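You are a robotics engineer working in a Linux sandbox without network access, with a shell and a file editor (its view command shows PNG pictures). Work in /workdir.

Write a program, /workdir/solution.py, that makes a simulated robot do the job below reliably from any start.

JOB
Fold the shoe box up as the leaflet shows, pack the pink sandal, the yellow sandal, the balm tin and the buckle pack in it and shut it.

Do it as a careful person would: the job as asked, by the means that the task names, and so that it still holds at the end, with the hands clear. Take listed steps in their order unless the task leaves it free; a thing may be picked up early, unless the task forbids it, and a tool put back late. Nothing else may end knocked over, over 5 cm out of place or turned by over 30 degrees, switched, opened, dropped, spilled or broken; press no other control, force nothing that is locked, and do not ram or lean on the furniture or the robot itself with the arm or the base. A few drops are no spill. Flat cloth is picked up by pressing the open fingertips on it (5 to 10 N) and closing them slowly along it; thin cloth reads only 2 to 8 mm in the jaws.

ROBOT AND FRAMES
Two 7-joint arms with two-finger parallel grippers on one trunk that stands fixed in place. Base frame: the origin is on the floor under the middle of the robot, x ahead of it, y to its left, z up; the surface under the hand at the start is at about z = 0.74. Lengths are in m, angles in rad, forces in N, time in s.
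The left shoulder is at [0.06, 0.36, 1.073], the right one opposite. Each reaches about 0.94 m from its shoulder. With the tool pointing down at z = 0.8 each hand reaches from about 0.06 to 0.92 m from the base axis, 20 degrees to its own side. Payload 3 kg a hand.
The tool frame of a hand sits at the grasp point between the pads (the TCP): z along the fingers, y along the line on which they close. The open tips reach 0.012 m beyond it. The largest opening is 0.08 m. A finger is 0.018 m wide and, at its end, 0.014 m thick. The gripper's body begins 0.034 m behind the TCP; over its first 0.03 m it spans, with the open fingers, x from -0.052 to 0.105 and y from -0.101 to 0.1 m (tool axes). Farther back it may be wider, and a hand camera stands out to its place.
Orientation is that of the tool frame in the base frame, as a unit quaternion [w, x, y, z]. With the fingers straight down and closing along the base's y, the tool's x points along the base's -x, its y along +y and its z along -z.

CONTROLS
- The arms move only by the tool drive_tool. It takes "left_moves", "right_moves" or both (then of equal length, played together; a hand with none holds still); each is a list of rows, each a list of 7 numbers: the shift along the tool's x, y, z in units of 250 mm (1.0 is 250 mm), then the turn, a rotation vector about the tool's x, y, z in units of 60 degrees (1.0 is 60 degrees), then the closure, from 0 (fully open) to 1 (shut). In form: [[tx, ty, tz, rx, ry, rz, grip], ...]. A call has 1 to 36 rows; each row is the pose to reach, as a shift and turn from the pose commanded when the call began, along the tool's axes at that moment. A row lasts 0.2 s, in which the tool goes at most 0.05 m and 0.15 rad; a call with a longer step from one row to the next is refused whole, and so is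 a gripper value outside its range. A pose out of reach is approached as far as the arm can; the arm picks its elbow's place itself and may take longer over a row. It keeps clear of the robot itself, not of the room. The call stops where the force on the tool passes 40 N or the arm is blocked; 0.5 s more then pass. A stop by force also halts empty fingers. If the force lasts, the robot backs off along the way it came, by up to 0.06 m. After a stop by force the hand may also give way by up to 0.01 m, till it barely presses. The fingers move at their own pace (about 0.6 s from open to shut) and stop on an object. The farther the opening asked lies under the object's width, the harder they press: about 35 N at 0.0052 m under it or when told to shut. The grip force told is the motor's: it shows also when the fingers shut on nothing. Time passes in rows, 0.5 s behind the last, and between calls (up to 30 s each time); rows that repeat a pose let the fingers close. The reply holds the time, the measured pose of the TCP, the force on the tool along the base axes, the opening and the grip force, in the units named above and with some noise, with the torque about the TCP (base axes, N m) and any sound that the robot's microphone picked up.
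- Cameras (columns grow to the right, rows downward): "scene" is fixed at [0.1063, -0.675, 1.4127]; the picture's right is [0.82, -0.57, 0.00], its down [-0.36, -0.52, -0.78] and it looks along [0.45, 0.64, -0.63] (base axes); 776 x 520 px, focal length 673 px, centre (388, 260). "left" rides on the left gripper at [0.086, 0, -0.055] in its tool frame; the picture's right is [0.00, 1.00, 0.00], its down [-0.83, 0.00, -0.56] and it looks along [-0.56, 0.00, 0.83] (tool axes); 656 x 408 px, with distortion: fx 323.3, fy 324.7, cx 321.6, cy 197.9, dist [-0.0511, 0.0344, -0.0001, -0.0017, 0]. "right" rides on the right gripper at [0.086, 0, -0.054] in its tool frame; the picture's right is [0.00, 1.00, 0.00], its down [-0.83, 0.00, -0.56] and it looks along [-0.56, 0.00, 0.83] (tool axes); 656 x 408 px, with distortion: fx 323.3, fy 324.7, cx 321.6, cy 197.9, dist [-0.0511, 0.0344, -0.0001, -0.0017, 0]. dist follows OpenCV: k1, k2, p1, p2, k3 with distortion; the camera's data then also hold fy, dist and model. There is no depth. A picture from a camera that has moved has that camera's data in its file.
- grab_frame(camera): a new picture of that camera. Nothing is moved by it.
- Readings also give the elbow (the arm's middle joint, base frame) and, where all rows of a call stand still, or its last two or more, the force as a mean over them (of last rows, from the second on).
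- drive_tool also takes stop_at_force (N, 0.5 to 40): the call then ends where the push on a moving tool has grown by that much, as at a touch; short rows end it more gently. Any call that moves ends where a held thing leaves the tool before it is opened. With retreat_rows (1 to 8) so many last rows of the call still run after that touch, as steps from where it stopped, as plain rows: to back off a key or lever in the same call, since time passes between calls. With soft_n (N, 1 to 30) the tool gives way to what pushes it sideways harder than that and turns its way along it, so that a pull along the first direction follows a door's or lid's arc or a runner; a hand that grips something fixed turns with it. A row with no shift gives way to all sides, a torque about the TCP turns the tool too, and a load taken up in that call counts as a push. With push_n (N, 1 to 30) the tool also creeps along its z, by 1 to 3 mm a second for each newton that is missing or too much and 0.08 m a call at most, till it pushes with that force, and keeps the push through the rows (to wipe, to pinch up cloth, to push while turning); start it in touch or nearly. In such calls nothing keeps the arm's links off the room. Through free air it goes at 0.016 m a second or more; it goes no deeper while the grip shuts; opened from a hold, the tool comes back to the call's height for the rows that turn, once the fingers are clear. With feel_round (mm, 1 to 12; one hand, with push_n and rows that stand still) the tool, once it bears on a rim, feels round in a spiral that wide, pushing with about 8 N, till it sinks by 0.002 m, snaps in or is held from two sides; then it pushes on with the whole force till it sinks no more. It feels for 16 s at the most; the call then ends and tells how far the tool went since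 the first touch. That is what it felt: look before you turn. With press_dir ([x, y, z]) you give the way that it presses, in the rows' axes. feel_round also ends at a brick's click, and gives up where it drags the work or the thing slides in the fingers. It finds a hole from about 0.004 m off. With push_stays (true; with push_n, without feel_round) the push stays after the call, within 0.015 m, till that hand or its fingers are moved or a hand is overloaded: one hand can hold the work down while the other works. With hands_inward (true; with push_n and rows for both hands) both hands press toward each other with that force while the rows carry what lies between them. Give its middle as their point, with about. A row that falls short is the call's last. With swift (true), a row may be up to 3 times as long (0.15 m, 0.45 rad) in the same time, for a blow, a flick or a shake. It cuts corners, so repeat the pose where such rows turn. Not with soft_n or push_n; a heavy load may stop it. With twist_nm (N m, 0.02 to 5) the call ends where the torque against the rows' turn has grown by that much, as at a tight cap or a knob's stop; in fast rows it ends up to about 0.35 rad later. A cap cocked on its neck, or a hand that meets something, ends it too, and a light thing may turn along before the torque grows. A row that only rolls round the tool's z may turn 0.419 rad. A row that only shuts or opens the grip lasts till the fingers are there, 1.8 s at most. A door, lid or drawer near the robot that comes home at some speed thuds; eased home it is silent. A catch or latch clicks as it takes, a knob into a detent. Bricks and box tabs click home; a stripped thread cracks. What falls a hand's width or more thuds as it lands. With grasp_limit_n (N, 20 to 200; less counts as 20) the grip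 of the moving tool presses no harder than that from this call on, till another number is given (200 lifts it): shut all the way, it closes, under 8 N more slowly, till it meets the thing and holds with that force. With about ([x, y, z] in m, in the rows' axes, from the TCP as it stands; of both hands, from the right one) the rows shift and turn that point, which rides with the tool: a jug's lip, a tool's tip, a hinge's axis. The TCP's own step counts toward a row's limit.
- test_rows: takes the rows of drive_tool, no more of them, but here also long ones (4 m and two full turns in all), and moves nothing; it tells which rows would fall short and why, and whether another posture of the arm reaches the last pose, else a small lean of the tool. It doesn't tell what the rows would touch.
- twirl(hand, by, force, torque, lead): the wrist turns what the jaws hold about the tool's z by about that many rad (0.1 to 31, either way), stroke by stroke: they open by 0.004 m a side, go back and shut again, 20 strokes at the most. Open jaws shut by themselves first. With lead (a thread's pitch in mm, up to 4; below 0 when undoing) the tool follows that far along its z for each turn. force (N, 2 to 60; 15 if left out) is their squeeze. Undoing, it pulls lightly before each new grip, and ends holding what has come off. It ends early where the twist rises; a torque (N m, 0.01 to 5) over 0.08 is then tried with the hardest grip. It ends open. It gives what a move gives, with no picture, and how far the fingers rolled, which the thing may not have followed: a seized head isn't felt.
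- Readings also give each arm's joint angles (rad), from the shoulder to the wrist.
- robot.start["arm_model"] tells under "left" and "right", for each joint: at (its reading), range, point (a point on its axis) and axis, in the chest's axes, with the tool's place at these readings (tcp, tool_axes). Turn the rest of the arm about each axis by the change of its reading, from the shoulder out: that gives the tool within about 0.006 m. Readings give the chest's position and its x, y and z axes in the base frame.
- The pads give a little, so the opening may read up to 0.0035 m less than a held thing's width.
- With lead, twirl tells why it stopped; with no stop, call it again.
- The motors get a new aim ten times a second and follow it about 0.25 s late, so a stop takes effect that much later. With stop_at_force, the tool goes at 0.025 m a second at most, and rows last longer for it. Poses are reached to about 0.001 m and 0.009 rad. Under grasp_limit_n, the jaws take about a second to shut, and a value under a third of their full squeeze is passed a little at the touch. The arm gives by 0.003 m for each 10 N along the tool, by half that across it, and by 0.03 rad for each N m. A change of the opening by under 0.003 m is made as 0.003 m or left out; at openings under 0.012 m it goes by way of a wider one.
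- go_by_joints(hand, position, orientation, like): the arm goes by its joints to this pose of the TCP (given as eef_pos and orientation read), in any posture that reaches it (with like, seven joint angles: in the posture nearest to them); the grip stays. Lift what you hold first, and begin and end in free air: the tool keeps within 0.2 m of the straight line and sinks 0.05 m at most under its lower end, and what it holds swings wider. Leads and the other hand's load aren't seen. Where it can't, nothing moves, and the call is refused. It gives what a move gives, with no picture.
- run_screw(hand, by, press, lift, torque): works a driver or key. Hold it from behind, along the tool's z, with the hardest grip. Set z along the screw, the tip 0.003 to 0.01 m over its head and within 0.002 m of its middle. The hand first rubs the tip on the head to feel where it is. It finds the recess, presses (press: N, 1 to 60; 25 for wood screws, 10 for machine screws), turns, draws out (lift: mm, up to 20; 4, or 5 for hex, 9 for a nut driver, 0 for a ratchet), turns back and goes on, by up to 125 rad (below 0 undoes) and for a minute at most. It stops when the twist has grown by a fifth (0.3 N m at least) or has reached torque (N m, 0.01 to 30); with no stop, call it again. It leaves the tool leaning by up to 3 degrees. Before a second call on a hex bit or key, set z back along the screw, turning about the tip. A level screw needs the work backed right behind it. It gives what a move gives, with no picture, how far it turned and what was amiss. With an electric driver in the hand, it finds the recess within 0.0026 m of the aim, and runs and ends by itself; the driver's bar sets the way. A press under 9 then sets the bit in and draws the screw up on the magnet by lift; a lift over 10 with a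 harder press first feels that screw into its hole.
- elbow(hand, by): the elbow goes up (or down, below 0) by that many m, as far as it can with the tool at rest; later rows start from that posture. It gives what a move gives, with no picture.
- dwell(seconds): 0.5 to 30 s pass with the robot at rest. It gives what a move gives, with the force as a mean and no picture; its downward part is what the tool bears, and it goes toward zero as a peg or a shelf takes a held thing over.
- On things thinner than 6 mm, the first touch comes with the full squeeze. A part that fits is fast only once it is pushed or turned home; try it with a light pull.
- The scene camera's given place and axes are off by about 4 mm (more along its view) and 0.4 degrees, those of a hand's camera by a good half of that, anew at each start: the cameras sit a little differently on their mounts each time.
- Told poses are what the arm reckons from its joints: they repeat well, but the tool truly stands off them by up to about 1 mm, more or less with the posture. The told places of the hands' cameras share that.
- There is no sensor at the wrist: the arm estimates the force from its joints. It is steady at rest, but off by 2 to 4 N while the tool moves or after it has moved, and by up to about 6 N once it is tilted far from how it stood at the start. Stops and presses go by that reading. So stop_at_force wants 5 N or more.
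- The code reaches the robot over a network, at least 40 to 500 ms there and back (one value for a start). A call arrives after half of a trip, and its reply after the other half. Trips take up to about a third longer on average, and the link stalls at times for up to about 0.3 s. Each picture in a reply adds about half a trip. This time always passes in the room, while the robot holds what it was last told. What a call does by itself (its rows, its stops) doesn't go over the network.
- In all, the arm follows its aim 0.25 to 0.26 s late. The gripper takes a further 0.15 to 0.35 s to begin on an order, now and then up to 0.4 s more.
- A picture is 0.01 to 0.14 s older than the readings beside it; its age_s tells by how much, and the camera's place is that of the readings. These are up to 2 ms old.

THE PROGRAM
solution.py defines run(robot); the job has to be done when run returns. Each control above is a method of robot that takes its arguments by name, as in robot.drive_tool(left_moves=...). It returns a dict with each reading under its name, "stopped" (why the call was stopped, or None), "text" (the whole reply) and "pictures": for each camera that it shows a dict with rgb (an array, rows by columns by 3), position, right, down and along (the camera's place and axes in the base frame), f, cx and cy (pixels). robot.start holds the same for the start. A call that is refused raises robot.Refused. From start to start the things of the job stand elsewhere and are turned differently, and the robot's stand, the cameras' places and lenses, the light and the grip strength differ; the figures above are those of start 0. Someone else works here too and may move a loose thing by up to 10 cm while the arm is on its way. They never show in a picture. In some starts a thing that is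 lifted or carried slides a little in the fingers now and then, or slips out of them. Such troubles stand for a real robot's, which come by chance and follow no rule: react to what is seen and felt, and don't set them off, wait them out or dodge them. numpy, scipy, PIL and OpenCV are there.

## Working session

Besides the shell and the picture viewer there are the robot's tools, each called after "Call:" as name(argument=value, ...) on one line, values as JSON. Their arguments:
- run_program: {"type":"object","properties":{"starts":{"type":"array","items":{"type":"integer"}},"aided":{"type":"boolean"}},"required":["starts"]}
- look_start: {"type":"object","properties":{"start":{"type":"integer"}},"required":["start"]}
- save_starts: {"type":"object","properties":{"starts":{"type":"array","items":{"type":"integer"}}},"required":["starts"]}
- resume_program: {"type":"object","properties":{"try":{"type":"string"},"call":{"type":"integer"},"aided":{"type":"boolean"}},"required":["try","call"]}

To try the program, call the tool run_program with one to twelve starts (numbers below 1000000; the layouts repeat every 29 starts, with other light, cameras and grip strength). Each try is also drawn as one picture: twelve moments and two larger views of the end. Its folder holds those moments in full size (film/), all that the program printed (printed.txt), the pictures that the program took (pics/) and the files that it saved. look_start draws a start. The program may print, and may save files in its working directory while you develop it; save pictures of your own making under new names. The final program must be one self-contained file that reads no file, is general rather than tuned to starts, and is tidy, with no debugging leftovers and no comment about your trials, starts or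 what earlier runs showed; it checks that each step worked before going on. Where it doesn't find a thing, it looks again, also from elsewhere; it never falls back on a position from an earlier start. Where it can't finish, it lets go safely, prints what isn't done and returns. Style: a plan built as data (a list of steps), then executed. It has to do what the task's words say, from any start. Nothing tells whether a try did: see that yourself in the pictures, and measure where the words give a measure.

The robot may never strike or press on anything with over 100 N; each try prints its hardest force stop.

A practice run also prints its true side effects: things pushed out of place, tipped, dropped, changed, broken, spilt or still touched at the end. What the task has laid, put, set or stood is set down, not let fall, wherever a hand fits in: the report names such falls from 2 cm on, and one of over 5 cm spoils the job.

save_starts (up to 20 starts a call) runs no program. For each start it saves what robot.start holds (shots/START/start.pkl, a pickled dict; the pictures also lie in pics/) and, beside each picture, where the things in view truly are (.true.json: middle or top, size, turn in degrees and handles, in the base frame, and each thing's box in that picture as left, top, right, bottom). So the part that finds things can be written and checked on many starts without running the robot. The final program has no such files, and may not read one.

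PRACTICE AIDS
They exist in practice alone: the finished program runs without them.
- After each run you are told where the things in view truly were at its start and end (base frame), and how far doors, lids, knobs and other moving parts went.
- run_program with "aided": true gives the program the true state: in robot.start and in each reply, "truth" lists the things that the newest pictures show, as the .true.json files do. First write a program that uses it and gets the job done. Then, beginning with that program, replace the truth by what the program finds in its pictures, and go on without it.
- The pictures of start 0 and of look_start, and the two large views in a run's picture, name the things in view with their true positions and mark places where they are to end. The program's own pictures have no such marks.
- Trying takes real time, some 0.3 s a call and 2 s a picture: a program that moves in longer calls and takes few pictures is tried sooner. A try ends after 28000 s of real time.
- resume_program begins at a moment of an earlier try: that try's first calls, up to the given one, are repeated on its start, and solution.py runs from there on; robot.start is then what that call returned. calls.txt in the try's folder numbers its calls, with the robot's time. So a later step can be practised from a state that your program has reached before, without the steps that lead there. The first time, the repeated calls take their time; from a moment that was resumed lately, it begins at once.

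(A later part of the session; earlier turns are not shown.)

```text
truly, parts that move: shoe box inner wall turns from 90 (shut) to 0 (open) degrees: -0 at the start, -0 to 108.5 on the way, 89.8 at the end; shoe box wall top turns from 90 (shut) to 0 (open) degrees: -0 at the start, -0.1 to 97.9 on the way, 89.4 at the end; shoe box front wall turns from 90 (shut) to 0 (open) degrees: -0 at the start, -0 to 90.5 on the way, 89.4 at the end; shoe box right front ear turns from 90 (shut) to 0 (open) degrees: -0 at the start, -68.2 to 144.4 on the way, 89.6 at the end; shoe box left front ear turns from 90 (shut) to 0 (open) degrees: -0 at the start, -42 to 142.8 on the way, 89.6 at the end; shoe box left lid wing turns from 90 (shut) to 0 (open) degrees: 0 at the start, 0 to 165.4 on the way, 98.8 at the end; shoe box left back ear turns from 90 (shut) to 0 (open) degrees: 0 at the start, -42.4 to 151.4 on the way, 89.4 at the end; shoe box right side turns from 90 (shut) to 0 (open) degrees: 0 at the start, 0 to 159.1 on the way, 91.5 at the end
The box is folded, packed and shut.

start 137: the program ran to its end; ended at 133 s after 66 calls; force stops 0; side effects: none; picture: runs/113_start137/film.png
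truly, at the start (base frame, m): shoe box middle [0.343, 0.026, 0.741], turned -176.0 degrees; pink sandal middle [0.406, 0.333, 0.76], turned 70.0 degrees; shoe box inside top [0.343, 0.024, 0.743], turned -176.0 degrees; yellow sandal middle [0.489, -0.4, 0.76], turned 79.0 degrees; balm tin middle [0.612, 0.285, 0.75], turned -44.0 degrees; buckle pack middle [0.389, -0.369, 0.751], turned 1.0 degrees; shoe box left front ear middle [0.467, 0.142, 0.741], turned to -0.0 degrees (shut 90.0, open 0.0); box leaflet middle [0.683, -0.011, 0.873], turned -101.0 degrees; shoe box left side middle [0.474, 0.035, 0.741], turned to 0.0 degrees (shut 90.0, open 0.0); shoe box left lid wing middle [0.478, -0.176, 0.741], turned to 0.0 degrees (shut 90.0, open 0.0); shoe box wall top middle [0.334, 0.16, 0.741], turned to -0.0 degrees (shut 90.0, open 0.0); shoe box front wall middle [0.336, 0.132, 0.741], turned to -0.0 degrees (shut 90.0, open 0.0); shoe box inner wall middle [0.332, 0.187, 0.741], turned to -0.0 degrees (shut 90.0, open 0.0); shoe box lid flap middle [0.364, -0.277, 0.741], turned to 0.0 degrees (shut 90.0, open 0.0); shoe box left back ear middle [0.481, -0.07, 0.741], turned to 0.0 degrees (shut 90.0, open 0.0); shoe box lid middle [0.357, -0.181, 0.741], turned to 0.0 degrees (shut 90.0, open 0.0)
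truly, at the end (base frame, m): shoe box middle [0.343, 0.026, 0.741], turned -176.0 degrees; pink sandal middle [0.406, 0.333, 0.76], turned 70.0 degrees; shoe box inside top [0.343, 0.024, 0.743], turned -176.0 degrees; yellow sandal middle [0.489, -0.4, 0.76], turned 79.0 degrees; balm tin middle [0.612, 0.285, 0.75], turned -44.0 degrees; shoe box inner wall middle [0.332, 0.187, 0.741], turned to -0.0 degrees (shut 90.0, open 0.0); shoe box lid flap middle [0.364, -0.277, 0.741], turned to 0.0 degrees (shut 90.0, open 0.0); shoe box wall top middle [0.334, 0.16, 0.741], turned to -0.0 degrees (shut 90.0, open 0.0); shoe box front wall middle [0.336, 0.132, 0.741], turned to -0.0 degrees (shut 90.0, open 0.0); shoe box lid middle [0.357, -0.181, 0.741], turned to 0.0 degrees (shut 90.0, open 0.0); shoe box right lid wing middle [0.237, -0.192, 0.741], turned to 0.0 degrees (shut 90.0, open 0.0); shoe box left lid wing middle [0.478, -0.176, 0.741], turned to 0.0 degrees (shut 90.0, open 0.0); shoe box right front ear middle [0.205, 0.124, 0.741], turned to -0.0 degrees (shut 90.0, open 0.0); shoe box left front ear middle [0.467, 0.142, 0.741], turned to -0.0 degrees (shut 90.0, open 0.0); shoe box back wall middle [0.351, -0.08, 0.741], turned to -0.0 degrees (shut 90.0, open 0.0); shoe box right side middle [0.212, 0.017, 0.741], turned to 0.0 degrees (shut 90.0, open 0.0)
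truly, parts that move: shoe box left front ear turns from 90 (shut) to 0 (open) degrees: -0 at the start, -0 to -0 on the way, -0 at the end; shoe box left side turns from 90 (shut) to 0 (open) degrees: 0 at the start, 0 to 0 on the way, 0 at the end; shoe box left lid wing turns from 90 (shut) to 0 (open) degrees: 0 at the start, 0 to 0 on the way, 0 at the end; shoe box wall top turns from 90 (shut) to 0 (open) degrees: -0 at the start, -0 to -0 on the way, -0 at the end; shoe box front wall turns from 90 (shut) to 0 (open) degrees: -0 at the start, -0 to -0 on the way, -0 at the end; shoe box inner wall turns from 90 (shut) to 0 (open) degrees: -0 at the start, -0 to -0 on the way, -0 at the end; shoe box lid flap turns from 90 (shut) to 0 (open) degrees: 0 at the start, 0 to 0 on the way, 0 at the end; shoe box left back ear turns from 90 (shut) to 0 (open) degrees: 0 at the start, 0 to 0 on the way, 0 at the end
find the blank and the things: not found: pink sandal, balm tin
find the blank and the things: not found: pink sandal
find the blank and the things: not found: pink sandal
find the blank and the things: not found: pink sandal
find the blank and the things: not found: pink sandal
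find the blank and the things: not found: pink sandal
Not done: find the blank and the things; gather the things out of the way; square the blank up; prise up the near side; prise up the far side; stand the far side up; stand the near side up; fold the far front ear in; fold the near front ear in; fold the near back ear in; fold the far back ear in; stand the front wall up; roll the inner wall in till its tabs click; make room for the right arm; prise up the near wing; fold the near wing; prise up the far wing; fold the far wing; prise up the flap; fold the flap; raise the back wall and the lid; press the front wall down; pack the pink sandal; pack the yellow sandal; make room between the sandals; pack the balm tin; pack the buckle pack; shut the lid

start 138: the program ran to its end; ended at 1285 s after 633 calls; force stops 0; side effects: none; picture: runs/113_start138/film.png
truly, at the start (base frame, m): shoe box middle [0.608, 0.069, 0.741], turned -154.0 degrees; pink sandal middle [0.626, 0.398, 0.76], turned -164.0 degrees; shoe box inside top [0.608, 0.068, 0.743], turned -154.0 degrees; yellow sandal middle [0.517, -0.359, 0.76], turned -37.0 degrees; balm tin middle [0.799, 0.296, 0.75], turned -2.0 degrees; buckle pack middle [0.766, -0.342, 0.751], turned -41.0 degrees; shoe box inner wall middle [0.537, 0.215, 0.741], turned to -0.0 degrees (shut 90.0, open 0.0); shoe box wall top middle [0.549, 0.19, 0.741], turned to -0.0 degrees (shut 90.0, open 0.0); shoe box right lid wing middle [0.591, -0.173, 0.741], turned to 0.0 degrees (shut 90.0, open 0.0); shoe box front wall middle [0.561, 0.165, 0.741], turned to -0.0 degrees (shut 90.0, open 0.0); shoe box right front ear middle [0.443, 0.109, 0.741], turned to -0.0 degrees (shut 90.0, open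 0.0); shoe box right back ear middle [0.536, -0.083, 0.741], turned to 0.0 degrees (shut 90.0, open 0.0); shoe box left front ear middle [0.679, 0.223, 0.741], turned to -0.0 degrees (shut 90.0, open 0.0); shoe box lid middle [0.698, -0.117, 0.741], turned to 0.0 degrees (shut 90.0, open 0.0); shoe box lid flap middle [0.741, -0.204, 0.741], turned to 0.0 degrees (shut 90.0, open 0.0); shoe box right side middle [0.49, 0.012, 0.741], turned to 0.0 degrees (shut 90.0, open 0.0)
truly, at the end (base frame, m): shoe box wall top middle [0.651, 0.153, 0.791], turned to 90.3 degrees (shut 90.0, open 0.0); shoe box front wall middle [0.651, 0.156, 0.766], turned to 89.4 degrees (shut 90.0, open 0.0); shoe box inner wall middle [0.651, 0.149, 0.766], turned to 88.9 degrees (shut 90.0, open 0.0); shoe box lid flap middle [0.651, 0.144, 0.764], turned to 84.8 degrees (shut 90.0, open 0.0); shoe box lid middle [0.649, 0.067, 0.787], turned to 94.9 degrees (shut 90.0, open 0.0); shoe box left lid wing middle [0.749, 0.067, 0.768], turned to 97.7 degrees (shut 90.0, open 0.0); shoe box left side middle [0.756, 0.072, 0.766], turned to 90.2 degrees (shut 90.0, open 0.0); shoe box right lid wing middle [0.549, 0.071, 0.768], turned to 96.4 degrees (shut 90.0, open 0.0); shoe box right side middle [0.543, 0.076, 0.766], turned to 91.5 degrees (shut 90.0, open 0.0); shoe box back wall middle [0.647, -0.008, 0.766], turned to 87.6 degrees (shut 90.0, open 0.0); box leaflet middle [0.989, -0.026, 0.873], turned -86.0 degrees
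truly, parts that move: shoe box inner wall turns from 90 (shut) to 0 (open) degrees: -0 at the start, -0 to 109 on the way, 88.9 at the end; shoe box wall top turns from 90 (shut) to 0 (open) degrees: -0 at the start, -0.1 to 98.1 on the way, 90.3 at the end; shoe box right lid wing turns from 90 (shut) to 0 (open) degrees: 0 at the start, 0 to 162.3 on the way, 96.4 at the end; shoe box front wall turns from 90 (shut) to 0 (open) degrees: -0 at the start, -0 to 90.5 on the way, 89.4 at the end; shoe box right front ear turns from 90 (shut) to 0 (open) degrees: -0 at the start, -67.4 to 144.9 on the way, 89.6 at the end; shoe box right back ear turns from 90 (shut) to 0 (open) degrees: 0 at the start, -67.8 to 151.4 on the way, 89.5 at the end; shoe box left front ear turns from 90 (shut) to 0 (open) degrees: -0 at the start, -27.8 to 142.6 on the way, 89.6 at the end; shoe box lid turns from 90 (shut) to 0 (open) degrees: 0 at the start, -0.3 to 94.9 on the way, 94.9 at the end
gather the things out of the way: a finger has met something beside the yellow sandal
prise up the flap: the flap stays flat
The box is folded, packed and shut.

start 139: the program ran to its end; ended at 1549 s after 651 calls; force stops 0; side effects: none; picture: runs/113_start139/film.png
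truly, at the start (base frame, m): shoe box middle [0.534, 0.152, 0.741], turned 145.0 degrees; pink sandal middle [0.732, 0.387, 0.76], turned 10.0 degrees; shoe box inside top [0.533, 0.151, 0.743], turned 145.0 degrees; yellow sandal middle [0.699, -0.351, 0.76], turned -111.0 degrees; balm tin middle [0.433, 0.438, 0.75], turned -72.0 degrees; buckle pack middle [0.457, -0.274, 0.751], turned -132.0 degrees; shoe box right front ear middle [0.489, 0.315, 0.741], turned to -0.0 degrees (shut 90.0, open 0.0); shoe box front wall middle [0.595, 0.239, 0.741], turned to -0.0 degrees (shut 90.0, open 0.0); shoe box wall top middle [0.611, 0.262, 0.741], turned to -0.0 degrees (shut 90.0, open 0.0); shoe box inner wall middle [0.627, 0.284, 0.741], turned to -0.0 degrees (shut 90.0, open 0.0); shoe box right side middle [0.427, 0.228, 0.741], turned to 0.0 degrees (shut 90.0, open 0.0); shoe box left lid wing middle [0.511, -0.09, 0.741], turned to 0.0 degrees (shut 90.0, open 0.0); shoe box left back ear middle [0.579, -0.01, 0.741], turned to 0.0 degrees (shut 90.0, open 0.0); shoe box left front ear middle [0.703, 0.164, 0.741], turned to -0.0 degrees (shut 90.0, open 0.0); shoe box back wall middle [0.472, 0.065, 0.741], turned to -0.0 degrees (shut 90.0, open 0.0); shoe box left side middle [0.641, 0.076, 0.741], turned to 0.0 degrees (shut 90.0, open 0.0)
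truly, at the end (base frame, m): shoe box wall top middle [0.585, 0.157, 0.791], turned to 89.2 degrees (shut 90.0, open 0.0); shoe box front wall middle [0.585, 0.16, 0.766], turned to 89.4 degrees (shut 90.0, open 0.0); shoe box inner wall middle [0.585, 0.153, 0.767], turned to 90.0 degrees (shut 90.0, open 0.0); shoe box lid flap middle [0.585, 0.149, 0.767], turned to 86.0 degrees (shut 90.0, open 0.0); shoe box lid middle [0.587, 0.071, 0.789], turned to 93.7 degrees (shut 90.0, open 0.0); shoe box left lid wing middle [0.686, 0.077, 0.77], turned to 99.1 degrees (shut 90.0, open 0.0); shoe box right lid wing middle [0.487, 0.072, 0.77], turned to 97.3 degrees (shut 90.0, open 0.0); shoe box left side middle [0.693, 0.081, 0.766], turned to 90.4 degrees (shut 90.0, open 0.0); shoe box right side middle [0.481, 0.076, 0.766], turned to 91.5 degrees (shut 90.0, open 0.0); shoe box back wall middle [0.589, -0.004, 0.766], turned to 87.5 degrees (shut 90.0, open 0.0); box leaflet middle [0.894, 0.102, 0.873], turned -88.0 degrees; lock pin middle [0.585, -0.515, 0.774], turned -90.0 degrees; lock pin middle [0.539, -0.515, 0.774], turned -90.0 degrees; guide pin middle [0.627, -0.515, 0.782], turned -90.0 degrees; guide pin middle [0.667, -0.515, 0.782], turned -90.0 degrees; pouring bush middle [0.493, -0.515, 0.779], turned -90.0 degrees
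truly, parts that move: shoe box right front ear turns from 90 (shut) to 0 (open) degrees: -0 at the start, -69.6 to 145.7 on the way, 89.6 at the end; shoe box front wall turns from 90 (shut) to 0 (open) degrees: -0 at the start, -0 to 90.5 on the way, 89.4 at the end; shoe box wall top turns from 90 (shut) to 0 (open) degrees: -0 at the start, -0.1 to 97.8 on the way, 89.2 at the end; shoe box inner wall turns from 90 (shut) to 0 (open) degrees: -0 at the start, -0 to 110 on the way, 90 at the end; shoe box right side turns from 90 (shut) to 0 (open) degrees: 0 at the start, 0 to 159.6 on the way, 91.5 at the end; shoe box left lid wing turns from 90 (shut) to 0 (open) degrees: 0 at the start, 0 to 167.4 on the way, 99.1 at the end; shoe box left back ear turns from 90 (shut) to 0 (open) degrees: 0 at the start, -47.5 to 151.2 on the way, 89.5 at the end; shoe box left front ear turns from 90 (shut) to 0 (open) degrees: -0 at the start, -47.2 to 147.9 on the way, 89.6 at the end
gather the things out of the way: a finger has met something beside the yellow sandal
prise up the far side: the far side stays flat
The box is folded, packed and shut.

start 140: the program ran to its end; ended at 1441 s after 610 calls; force stops 0; side effects: none; picture: runs/113_start140/film.png
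truly, at the start (base frame, m): shoe box middle [0.469, 0.176, 0.741], turned 175.0 degrees; pink sandal middle [0.389, 0.435, 0.76], turned 29.0 degrees; shoe box inside top [0.469, 0.174, 0.743], turned 175.0 degrees; yellow sandal middle [0.379, -0.353, 0.76], turned -130.0 degrees; balm tin middle [0.712, 0.419, 0.75], turned 132.0 degrees; buckle pack middle [0.533, -0.259, 0.751], turned -9.0 degrees; box leaflet middle [0.758, -0.015, 0.873], turned -87.0 degrees; shoe box right front ear middle [0.348, 0.295, 0.741], turned to -0.0 degrees (shut 90.0, open 0.0); shoe box inner wall middle [0.483, 0.337, 0.741], turned to -0.0 degrees (shut 90.0, open 0.0); shoe box wall top middle [0.481, 0.31, 0.741], turned to -0.0 degrees (shut 90.0, open 0.0); shoe box front wall middle [0.478, 0.282, 0.741], turned to -0.0 degrees (shut 90.0, open 0.0); shoe box left lid wing middle [0.571, -0.044, 0.741], turned to 0.0 degrees (shut 90.0, open 0.0); shoe box right side middle [0.338, 0.188, 0.741], turned to 0.0 degrees (shut 90.0, open 0.0); shoe box left back ear middle [0.59, 0.059, 0.741], turned to 0.0 degrees (shut 90.0, open 0.0); shoe box left front ear middle [0.609, 0.272, 0.741], turned to -0.0 degrees (shut 90.0, open 0.0); shoe box lid flap middle [0.443, -0.127, 0.741], turned to 0.0 degrees (shut 90.0, open 0.0)
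truly, at the end (base frame, m): shoe box middle [0.434, 0.075, 0.741], turned -176.0 degrees; shoe box wall top middle [0.429, 0.153, 0.791], turned to 89.4 degrees (shut 90.0, open 0.0); shoe box front wall middle [0.429, 0.156, 0.766], turned to 89.4 degrees (shut 90.0, open 0.0); shoe box lid flap middle [0.429, 0.145, 0.77], turned to 87.1 degrees (shut 90.0, open 0.0); shoe box inner wall middle [0.429, 0.149, 0.767], turned to 89.7 degrees (shut 90.0, open 0.0); shoe box lid middle [0.434, 0.068, 0.79], turned to 92.5 degrees (shut 90.0, open 0.0); shoe box left lid wing middle [0.533, 0.077, 0.772], turned to 99.1 degrees (shut 90.0, open 0.0); shoe box right lid wing middle [0.335, 0.065, 0.772], turned to 98.5 degrees (shut 90.0, open 0.0); shoe box left side middle [0.539, 0.081, 0.766], turned to 91.4 degrees (shut 90.0, open 0.0); shoe box right side middle [0.328, 0.068, 0.766], turned to 91.5 degrees (shut 90.0, open 0.0); shoe box back wall middle [0.439, -0.008, 0.766], turned to 87.5 degrees (shut 90.0, open 0.0); lock pin middle [0.485, -0.515, 0.774], turned -90.0 degrees; guide pin middle [0.527, -0.515, 0.782], turned -90.0 degrees; guide pin middle [0.567, -0.515, 0.782], turned -90.0 degrees; box leaflet middle [0.758, -0.015, 0.873], turned -87.0 degrees
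truly, parts that move: shoe box right front ear turns from 90 (shut) to 0 (open) degrees: -0 at the start, -68.9 to 144.9 on the way, 89.6 at the end; shoe box inner wall turns from 90 (shut) to 0 (open) degrees: -0 at the start, -0 to 110.3 on the way, 89.7 at the end; shoe box wall top turns from 90 (shut) to 0 (open) degrees: -0 at the start, -0.1 to 96.9 on the way, 89.4 at the end; shoe box front wall turns from 90 (shut) to 0 (open) degrees: -0 at the start, -0 to 90.5 on the way, 89.4 at the end; shoe box left lid wing turns from 90 (shut) to 0 (open) degrees: 0 at the start, 0 to 165.8 on the way, 99.1 at the end; shoe box right side turns from 90 (shut) to 0 (open) degrees: 0 at the start, 0 to 159.3 on the way, 91.5 at the end; shoe box left back ear turns from 90 (shut) to 0 (open) degrees: 0 at the start, -59.1 to 153.8 on the way, 89.5 at the end; shoe box left front ear turns from 90 (shut) to 0 (open) degrees: -0 at the start, -58.8 to 143.1 on the way, 89.6 at the end
gather the things out of the way: the yellow sandal is not in the jaws
The box is folded, packed and shut.

start 141: the program ran to its end; ended at 1500 s after 618 calls; force stops 0; side effects: none; picture: runs/113_start141/film.png
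truly, at the start (base frame, m): shoe box middle [0.461, 0.002, 0.741], turned -165.0 degrees; pink sandal middle [0.465, 0.371, 0.76], turned 157.0 degrees; shoe box inside top [0.462, 0.0, 0.743], turned -165.0 degrees; yellow sandal middle [0.465, -0.405, 0.76], turned 47.0 degrees; balm tin middle [0.572, 0.229, 0.75], turned 165.0 degrees; buckle pack middle [0.607, -0.365, 0.751], turned 103.0 degrees; shoe box left front ear middle [0.559, 0.141, 0.741], turned to -0.0 degrees (shut 90.0, open 0.0); shoe box inner wall middle [0.419, 0.158, 0.741], turned to -0.0 degrees (shut 90.0, open 0.0); shoe box wall top middle [0.426, 0.131, 0.741], turned to -0.0 degrees (shut 90.0, open 0.0); shoe box front wall middle [0.433, 0.105, 0.741], turned to -0.0 degrees (shut 90.0, open 0.0); shoe box lid middle [0.516, -0.198, 0.741], turned to 0.0 degrees (shut 90.0, open 0.0); shoe box right lid wing middle [0.401, -0.233, 0.741], turned to 0.0 degrees (shut 90.0, open 0.0); shoe box lid flap middle [0.542, -0.291, 0.741], turned to 0.0 degrees (shut 90.0, open 0.0); shoe box left side middle [0.588, 0.037, 0.741], turned to 0.0 degrees (shut 90.0, open 0.0); shoe box back wall middle [0.49, -0.1, 0.741], turned to -0.0 degrees (shut 90.0, open 0.0); shoe box right back ear middle [0.363, -0.135, 0.741], turned to 0.0 degrees (shut 90.0, open 0.0)
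truly, at the end (base frame, m): shoe box middle [0.498, 0.08, 0.741], turned 179.0 degrees; shoe box wall top middle [0.499, 0.159, 0.791], turned to 89.5 degrees (shut 90.0, open 0.0); shoe box front wall middle [0.499, 0.162, 0.766], turned to 89.4 degrees (shut 90.0, open 0.0); shoe box inner wall middle [0.499, 0.155, 0.767], turned to 89.6 degrees (shut 90.0, open 0.0); shoe box lid flap middle [0.499, 0.15, 0.764], turned to 85.0 degrees (shut 90.0, open 0.0); shoe box lid middle [0.498, 0.073, 0.787], turned to 94.7 degrees (shut 90.0, open 0.0); shoe box left lid wing middle [0.597, 0.074, 0.769], turned to 99.0 degrees (shut 90.0, open 0.0); shoe box right lid wing middle [0.399, 0.077, 0.769], turned to 98.1 degrees (shut 90.0, open 0.0); shoe box left side middle [0.604, 0.079, 0.766], turned to 91.4 degrees (shut 90.0, open 0.0); shoe box right side middle [0.392, 0.082, 0.766], turned to 91.5 degrees (shut 90.0, open 0.0); shoe box back wall middle [0.497, -0.003, 0.766], turned to 87.6 degrees (shut 90.0, open 0.0); box leaflet middle [0.821, 0.039, 0.873], turned -96.0 degrees
truly, parts that move: shoe box left front ear turns from 90 (shut) to 0 (open) degrees: -0 at the start, -60.6 to 143.4 on the way, 89.6 at the end; shoe box inner wall turns from 90 (shut) to 0 (open) degrees: -0 at the start, -0 to 109.7 on the way, 89.6 at the end; shoe box wall top turns from 90 (shut) to 0 (open) degrees: -0 at the start, -0 to 97 on the way, 89.5 at the end; shoe box front wall turns from 90 (shut) to 0 (open) degrees: -0 at the start, -0 to 90.5 on the way, 89.4 at the end; shoe box lid turns from 90 (shut) to 0 (open) degrees: 0 at the start, -0.4 to 94.7 on the way, 94.7 at the end; shoe box right lid wing turns from 90 (shut) to 0 (open) degrees: 0 at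 the start, 0 to 164.2 on the way, 98.1 at the end; shoe box lid flap turns from 90 (shut) to 0 (open) degrees: 0 at the start, 0 to 111.3 on the way, 85 at the end; shoe box left side turns from 90 (shut) to 0 (open) degrees: 0 at the start, 0 to 157.1 on the way, 91.4 at the end
gather the things out of the way: the balm tin has slipped out of the jaws
The box is folded, packed and shut.

start 142: the program ran to its end; ended at 1385 s after 640 calls; force stops 0; side effects: none; picture: runs/113_start142/film.png
truly, at the start (base frame, m): shoe box middle [0.516, -0.081, 0.741], turned 153.0 degrees; pink sandal middle [0.754, 0.349, 0.76], turned -157.0 degrees; shoe box inside top [0.516, -0.082, 0.743], turned 153.0 degrees; yellow sandal middle [0.561, -0.477, 0.76], turned -147.0 degrees; balm tin middle [0.721, 0.181, 0.75], turned -39.0 degrees; buckle pack middle [0.648, -0.329, 0.751], turned -112.0 degrees; shoe box left lid wing middle [0.53, -0.323, 0.741], turned to 0.0 degrees (shut 90.0, open 0.0); shoe box left back ear middle [0.586, -0.234, 0.741], turned to 0.0 degrees (shut 90.0, open 0.0); shoe box inner wall middle [0.589, 0.063, 0.741], turned to -0.0 degrees (shut 90.0, open 0.0); shoe box lid middle [0.423, -0.266, 0.741], turned to -0.0 degrees (shut 90.0, open 0.0); shoe box wall top middle [0.577, 0.039, 0.741], turned to -0.0 degrees (shut 90.0, open 0.0); shoe box lid flap middle [0.38, -0.352, 0.741], turned to 0.0 degrees (shut 90.0, open 0.0); shoe box front wall middle [0.564, 0.014, 0.741], turned to -0.0 degrees (shut 90.0, open 0.0); shoe box back wall middle [0.469, -0.176, 0.741], turned to -0.0 degrees (shut 90.0, open 0.0); shoe box left side middle [0.634, -0.14, 0.741], turned to 0.0 degrees (shut 90.0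, open 0.0); shoe box left front ear middle [0.682, -0.044, 0.741], turned to -0.0 degrees (shut 90.0, open 0.0)
truly, at the end (base frame, m): shoe box middle [0.538, 0.079, 0.741], turned -180.0 degrees; shoe box wall top middle [0.538, 0.157, 0.791], turned to 89.2 degrees (shut 90.0, open 0.0); shoe box front wall middle [0.538, 0.161, 0.766], turned to 89.4 degrees (shut 90.0, open 0.0); shoe box inner wall middle [0.538, 0.153, 0.767], turned to 89.9 degrees (shut 90.0, open 0.0); shoe box lid flap middle [0.538, 0.149, 0.764], turned to 84.9 degrees (shut 90.0, open 0.0); shoe box lid middle [0.538, 0.072, 0.787], turned to 94.8 degrees (shut 90.0, open 0.0); shoe box left lid wing middle [0.637, 0.074, 0.768], turned to 98.7 degrees (shut 90.0, open 0.0); shoe box right lid wing middle [0.439, 0.074, 0.768], turned to 99.4 degrees (shut 90.0, open 0.0); shoe box left side middle [0.645, 0.079, 0.766], turned to 89.9 degrees (shut 90.0, open 0.0); shoe box right side middle [0.432, 0.078, 0.766], turned to 91.4 degrees (shut 90.0, open 0.0); shoe box back wall middle [0.538, -0.004, 0.766], turned to 87.6 degrees (shut 90.0, open 0.0); box leaflet middle [0.888, -0.019, 0.873], turned -94.0 degrees
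truly, parts that move: shoe box left lid wing turns from 90 (shut) to 0 (open) degrees: 0 at the start, 0 to 165.9 on the way, 98.7 at the end; shoe box left back ear turns from 90 (shut) to 0 (open) degrees: 0 at the start, -42.4 to 151.5 on the way, 89.4 at the end; shoe box inner wall turns from 90 (shut) to 0 (open) degrees: -0 at the start, -0 to 108.8 on the way, 89.9 at the end; shoe box lid turns from 90 (shut) to 0 (open) degrees: -0 at the start, -0.3 to 94.8 on the way, 94.8 at the end; shoe box wall top turns from 90 (shut) to 0 (open) degrees: -0 at the start, -0.1 to 97.8 on the way, 89.2 at the end; shoe box lid flap turns from 90 (shut) to 0 (open) degrees: 0 at the start, 0 to 106.7 on the way, 84.9 at the end; shoe box front wall turns from 90 (shut) to 0 (open) degrees: -0 at the start, -0 to 90.6 on the way, 89.4 at the end; shoe box back wall turns from 90 (shut) to 0 (open) degrees: -0 at the start, -5.6 to 90.5 on the way, 87.6 at the end
gather the things out of the way: the balm tin is not in the jaws
prise up the flap: the flap stays flat
The box is folded, packed and shut.
```

```bash
cd /workdir && ls runs/113_start135/pics | head -50 && cat runs/113_start135/printed.txt && cat runs/113_start137/printed.txt && wc -l src/* && cat src/d_things.py
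```

```text
000_left.json
000_left.png
000_right.json
000_right.png
000_scene.json
000_scene.png
003_left.json
003_left.png
004_right.json
004_right.png
007_left.json
007_left.png
008_right.json
008_right.png
011_left.json
011_left.png
012_right.json
012_right.png
018_left.json
018_left.png
019_right.json
019_right.png
021_left.json
021_left.png
022_right.json
022_right.png
025_left.json
025_left.png
026_right.json
026_right.png
032_left.json
032_left.png
033_right.json
033_right.png
035_left.json
035_left.png
036_right.json
036_right.png
039_left.json
039_left.png
040_right.json
040_right.png
046_left.json
046_left.png
047_right.json
047_right.png
049_left.json
049_left.png
050_right.json
050_right.png
find the blank and the things: not found: pink sandal, balm tin
find the blank and the things: not found: pink sandal
find the blank and the things: not found: pink sandal
find the blank and the things: not found: pink sandal
find the blank and the things: not found: pink sandal
find the blank and the things: not found: pink sandal
Not done: find the blank and the things; gather the things out of the way; square the blank up; prise up the near side; prise up the far side; stand the far side up; stand the near side up; fold the far front ear in; fold the near front ear in; fold the near back ear in; fold the far back ear in; stand the front wall up; roll the inner wall in till its tabs click; make room for the right arm; prise up the near wing; fold the near wing; prise up the far wing; fold the far wing; prise up the flap; fold the flap; raise the back wall and the lid; press the front wall down; pack the pink sandal; pack the yellow sandal; make room between the sandals; pack the balm tin; pack the buckle pack; shut the lid
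find the blank and the things: not found: pink sandal, balm tin
find the blank and the things: not found: pink sandal
find the blank and the things: not found: pink sandal
find the blank and the things: not found: pink sandal
find the blank and the things: not found: pink sandal
find the blank and the things: not found: pink sandal
Not done: find the blank and the things; gather the things out of the way; square the blank up; prise up the near side; prise up the far side; stand the far side up; stand the near side up; fold the far front ear in; fold the near front ear in; fold the near back ear in; fold the far back ear in; stand the front wall up; roll the inner wall in till its tabs click; make room for the right arm; prise up the near wing; fold the near wing; prise up the far wing; fold the far wing; prise up the flap; fold the flap; raise the back wall and the lid; press the front wall down; pack the pink sandal; pack the yellow sandal; make room between the sandals; pack the balm tin; pack the buckle pack; shut the lid
   89 src/a_head.py
  102 src/b_view.py
  235 src/c_box.py
  169 src/d_things.py
  211 src/e_arms.py
  201 src/f_job.py
  403 src/g_fold.py
  169 src/h_lid.py
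  236 src/i_pack.py
   59 src/j_plan.py
   79 src/z_dev.py
 1953 total


# ---------------------------------------------------------------------------------------------------- the things

@dataclass
class Shape:
    """What a thing is like, in its own frame: x along it (toward a sandal's toe), z up from the table."""
    size: tuple         # length, width, height
    squeeze: float      # N with which it may be gripped
    level: float        # the height at which most of its colour lies
    turns: int          # how many headings a search has to try
    enough: float       # the likeness from which on a find is believed
    patches: dict       # for each of its colours polygons in space, each with its strength in that colour

    def footprint(self, pose):
        return placed(pose, rectangle(-0.5, 0.5, -0.5, 0.5) * self.size[:2])


def ribbon(points, across, strength=1.0):
    return [(vec(a, b, b + across, a + across), strength) for a, b in zip(points, points[1:])]


def sandal_shape(colour):
    half_turn = np.linspace(0, 180, 8)
    middle_strap = [vec(-7, -3 + 17.5 * cos(a), 8 + 25 * sin(a)) for a in half_turn]
    toe_strap = [vec(22, -1 + 21 * cos(a), 8 + 19 * sin(a)) for a in half_turn]
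    patches = ribbon(middle_strap, 15 * X) + ribbon(toe_strap, 18 * X)
    for radius in (15, 17.5):
        heel = [vec(-43 - radius * sin(a), -3 + radius * cos(a), 28) for a in half_turn]
        patches += ribbon([heel[0] + 20 * X, *heel, heel[-1] + 20 * X], 11 * Z)
    for y in (13, -19):
        patches += ribbon([vec(-35, y, 8), vec(-35, y, 28)], 12 * X)
    sole = [(-61, -3), (-55, 9), (-42, 15), (-8, 14), (24, 22), (42, 20), (55, 11), (61, -1),
            (55, -13), (42, -21), (22, -24), (-8, -21), (-42, -21), (-55, -15), (-61, -3)]
    rim = ribbon([vec(x, y, 4) for x, y in sole], 4 * Z, 0.5)
    return Shape((122, 48, 39), 35, 25, 24, 0.7, {colour: rim + patches})


def tin_shape():
    rim, label = (vec(*[(radius * cos(a), radius * sin(a), 21) for a in range(0, 360, 15)]) for radius in (24, 20.5))
    return Shape((48, 48, 21), 20, 21, 1, 0.58, {'white': [(rim, 1.0), (label, 0.3)], 'cream': [(rim, -0.7), (label, 0.8)]})


def pack_shape():
    faces = [(rectangle(-25.5, 25.5, -16.5, 16.5), 1.0), (rectangle(-14.5, -3.5, 0, 12), 0.2), (rectangle(3.5, 14.5, 0, 12), 0.2)]
    patches = [(np.c_[corners, [22] * 4], strength) for corners, strength in faces]
    return Shape((52, 34, 22), 20, 22, 24, 0.7, {'white': patches})


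SHAPES = {'pink sandal': sandal_shape('pink'), 'yellow sandal': sandal_shape('yellow'),
          'balm tin': tin_shape(), 'buckle pack': pack_shape()}
RIVALS = {'balm tin': 'buckle pack', 'buckle pack': 'balm tin'}


def drawn(shape, colour, pose, chart, view=None):
    """One colour of the shape on a chart at its level, as the view would show it or as seen from straight above."""
    image = np.zeros(chart.shape, np.float32)
    corners = placed(pose, np.vstack([polygon for polygon, _ in shape.patches[colour]]))
    cells = np.round(chart.cells(view.shadow(corners, shape.level) if view else corners) * 16).astype(np.int32)
    for polygon, strength in shape.patches[colour]:
        cv2.fillConvexPoly(image, cells[:len(polygon)], strength, shift=4)
        cells = cells[len(polygon):]
    return cv2.GaussianBlur(image, (0, 0), 1.5 / chart.cell)


def seen(shape, colour, chart, view):
    return cv2.GaussianBlur(view.charted(view.colours[colour], chart, shape.level), (0, 0), 0.9 / chart.cell)


def match(shape, view, pose):
    """Refines a thing's pose in a view; also gives the likeness, at most 1."""
    chart = Chart.around(pose, shape.size[0] * 0.5 + 35, 0.8)
    plain = 'white' in shape.patches
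    window = chart.paint([shape.footprint(pose)], 9 if plain else 30)
    layers = {colour: seen(shape, colour, chart, view)[window] for colour in shape.patches}

    def likeness(colour, values):
        a, b = (layer - layer.mean() for layer in (layers[colour], drawn(shape, colour, values, chart, view)[window]))
        return (a @ b) / np.sqrt((a @ a + 0.002 * a.size) * (b @ b) + 1e-9)

    pose, lowest = descend(lambda values: -np.mean([likeness(colour, values) for colour in layers]),
                           pose, (3, 3, 6 * (shape.turns > 1)), 4)
    distance = chart.distance(chart.paint([shape.footprint(pose)]))
    standing_free = view.charted(view.table | view.teal, chart, shape.level)[(distance > 8) & (distance < 22)].mean()
    return pose, -lowest * min(1, standing_free + (0.2 if plain else 0.35))


def candidates(shape, view, chart, count):
    """The likeliest poses of a shape within the chart, each with its likeness."""
    patch = Chart.around((0, 0), shape.size[0] * 0.55 + 6, chart.cell)
    area = patch.shape[0] * patch.shape[1]
    yaws = np.arange(shape.turns) * 360 / shape.turns
    scores = [0] * shape.turns
    for colour in shape.patches:
        layer = seen(shape, colour, chart, view)
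        mean, square = (cv2.matchTemplate(image, np.ones(patch.shape, np.float32), cv2.TM_CCORR) for image in (layer, layer ** 2))
        spread = np.sqrt(np.maximum(square - mean ** 2 / area, 0) + 0.002 * area)
        for k, yaw in enumerate(yaws):
            template = drawn(shape, colour, (0, 0, yaw), patch)
            template -= template.mean()
            scores[k] += cv2.matchTemplate(layer, template / np.linalg.norm(template), cv2.TM_CCORR) / spread
    guesses = []
    for _ in range(count):
        k, row, column = np.unravel_index(np.argmax(scores), np.shape(scores))
        guesses.append((*(chart.corner + ((column, row) + patch.cells((0, 0))) * chart.cell), yaws[k]))
        cv2.circle(scores[k], (int(column), int(row)), int(30 / chart.cell), -1, -1)
    return [match(shape, view, pose) for pose in guesses]


def spot(name, views, chart, leniency=0):
    """The pose of a thing within the chart, or None; what looks more like its rival does not count."""
    found = [(pose, likeness, view) for view in views for pose, likeness in candidates(SHAPES[name], view, chart, 4)]
    for pose, likeness, view in sorted(found, key=lambda candidate: -candidate[1]):
        if likeness > SHAPES[name].enough - leniency:
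            if name not in RIVALS or likeness > candidates(SHAPES[RIVALS[name]], view, Chart.around(pose, 50, 2), 1)[0][1]:
                return pose
    return None


# ---------------------------------------------------------------------------------------------------- the table

ROOM = Chart(100, 1000, -700, 700, 2)
REACH = 770
SHOULDER = {'left': vec(60, 360), 'right': vec(60, -360)}
KEEP_CLEAR = [rectangle(-182, 182, -285, 165), rectangle(-115, 115, -338, 200), rectangle(-40, 40, -450, 290)]
NEEDS_TABLE = vec((-170, 52), (-158, -248))
NEEDS_ROOM = vec((160, 150), (205, 90), (205, 40), (205, -10), (205, -60), (205, -110), (192, -215), (192, -280))


class Table:
    """The table top as a survey shows it: its near edge, what stands on it for good, and where it is bare."""

    def __init__(self, views, covered):
        x, y = np.moveaxis(ROOM.points, 2, 0)
        seen = np.max([view.charted(view.table, ROOM) for view in views], axis=0) > 0.5
        seen = cv2.morphologyEx(seen.astype(np.uint8), cv2.MORPH_CLOSE, np.ones((2, 2), np.uint8))
        seen = cv2.morphologyEx(seen, cv2.MORPH_OPEN, np.ones((5, 5), np.uint8)) > 0
        self.edge = np.percentile(x[0, seen[np.abs(y[:, 0]) < 450].argmax(1)], 30)
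        ground = (seen | ROOM.paint(covered, 6)) & (x >= self.edge)
        fixed = (~ground & (x > self.edge + 10) & (y < 460)).astype(np.uint8)
        fixed = cv2.morphologyEx(fixed, cv2.MORPH_OPEN, np.ones((11, 11), np.uint8)) > 0
        self.room = ROOM.distance(fixed) - ROOM.distance(~fixed)
        self.inland = ROOM.distance(fixed | (x < self.edge) | (~ground & (y >= 460)))
        self.leaflet_x = x[fixed & (x > self.edge + 250) & (np.abs(y) < 300)].min()

    def margin(self, pose):
        """The room to spare for the hands, between the table's edge and the leaflet, with the blank at this pose."""
        return min(placed(pose, NEEDS_TABLE)[:, 0].min() - self.edge, ROOM.read(self.room, placed(pose, NEEDS_ROOM)).min())

    def work_pose(self, obstacles, cramped_y):
        """The best pose of the blank for folding it, sparing the obstacles (polygons) where that costs little.

        On a table close to the robot the blank belongs at cramped_y, away from the shoulder of the folding arm."""
        def merit(pose):
            in_the_way = sum(overlap(polygon, work_zone(pose)) for polygon in obstacles)
            return (min(self.margin(pose), 12) - 2 * in_the_way - 0.25 * abs(pose[2]) - 0.02 * abs(pose[0] - 500)
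                    - 0.2 * abs(pose[1] - np.interp(pose[0], [375, 420], [cramped_y, 80])))

        return vec(*max(((x, y, yaw) for x in np.arange(self.edge + 160, self.edge + 290, 4)
                         for y in range(48, 113, 8) for yaw in range(-8, 9, 2)), key=merit))


def work_zone(pose):
    return [placed(pose, polygon) for polygon in KEEP_CLEAR]


def overlap(polygon, others):
    """Whether a convex polygon meets any of the other convex polygons."""
    return any(cv2.intersectConvexConvex(np.float32(polygon), np.float32(other))[0] > 0 for other in others)
```

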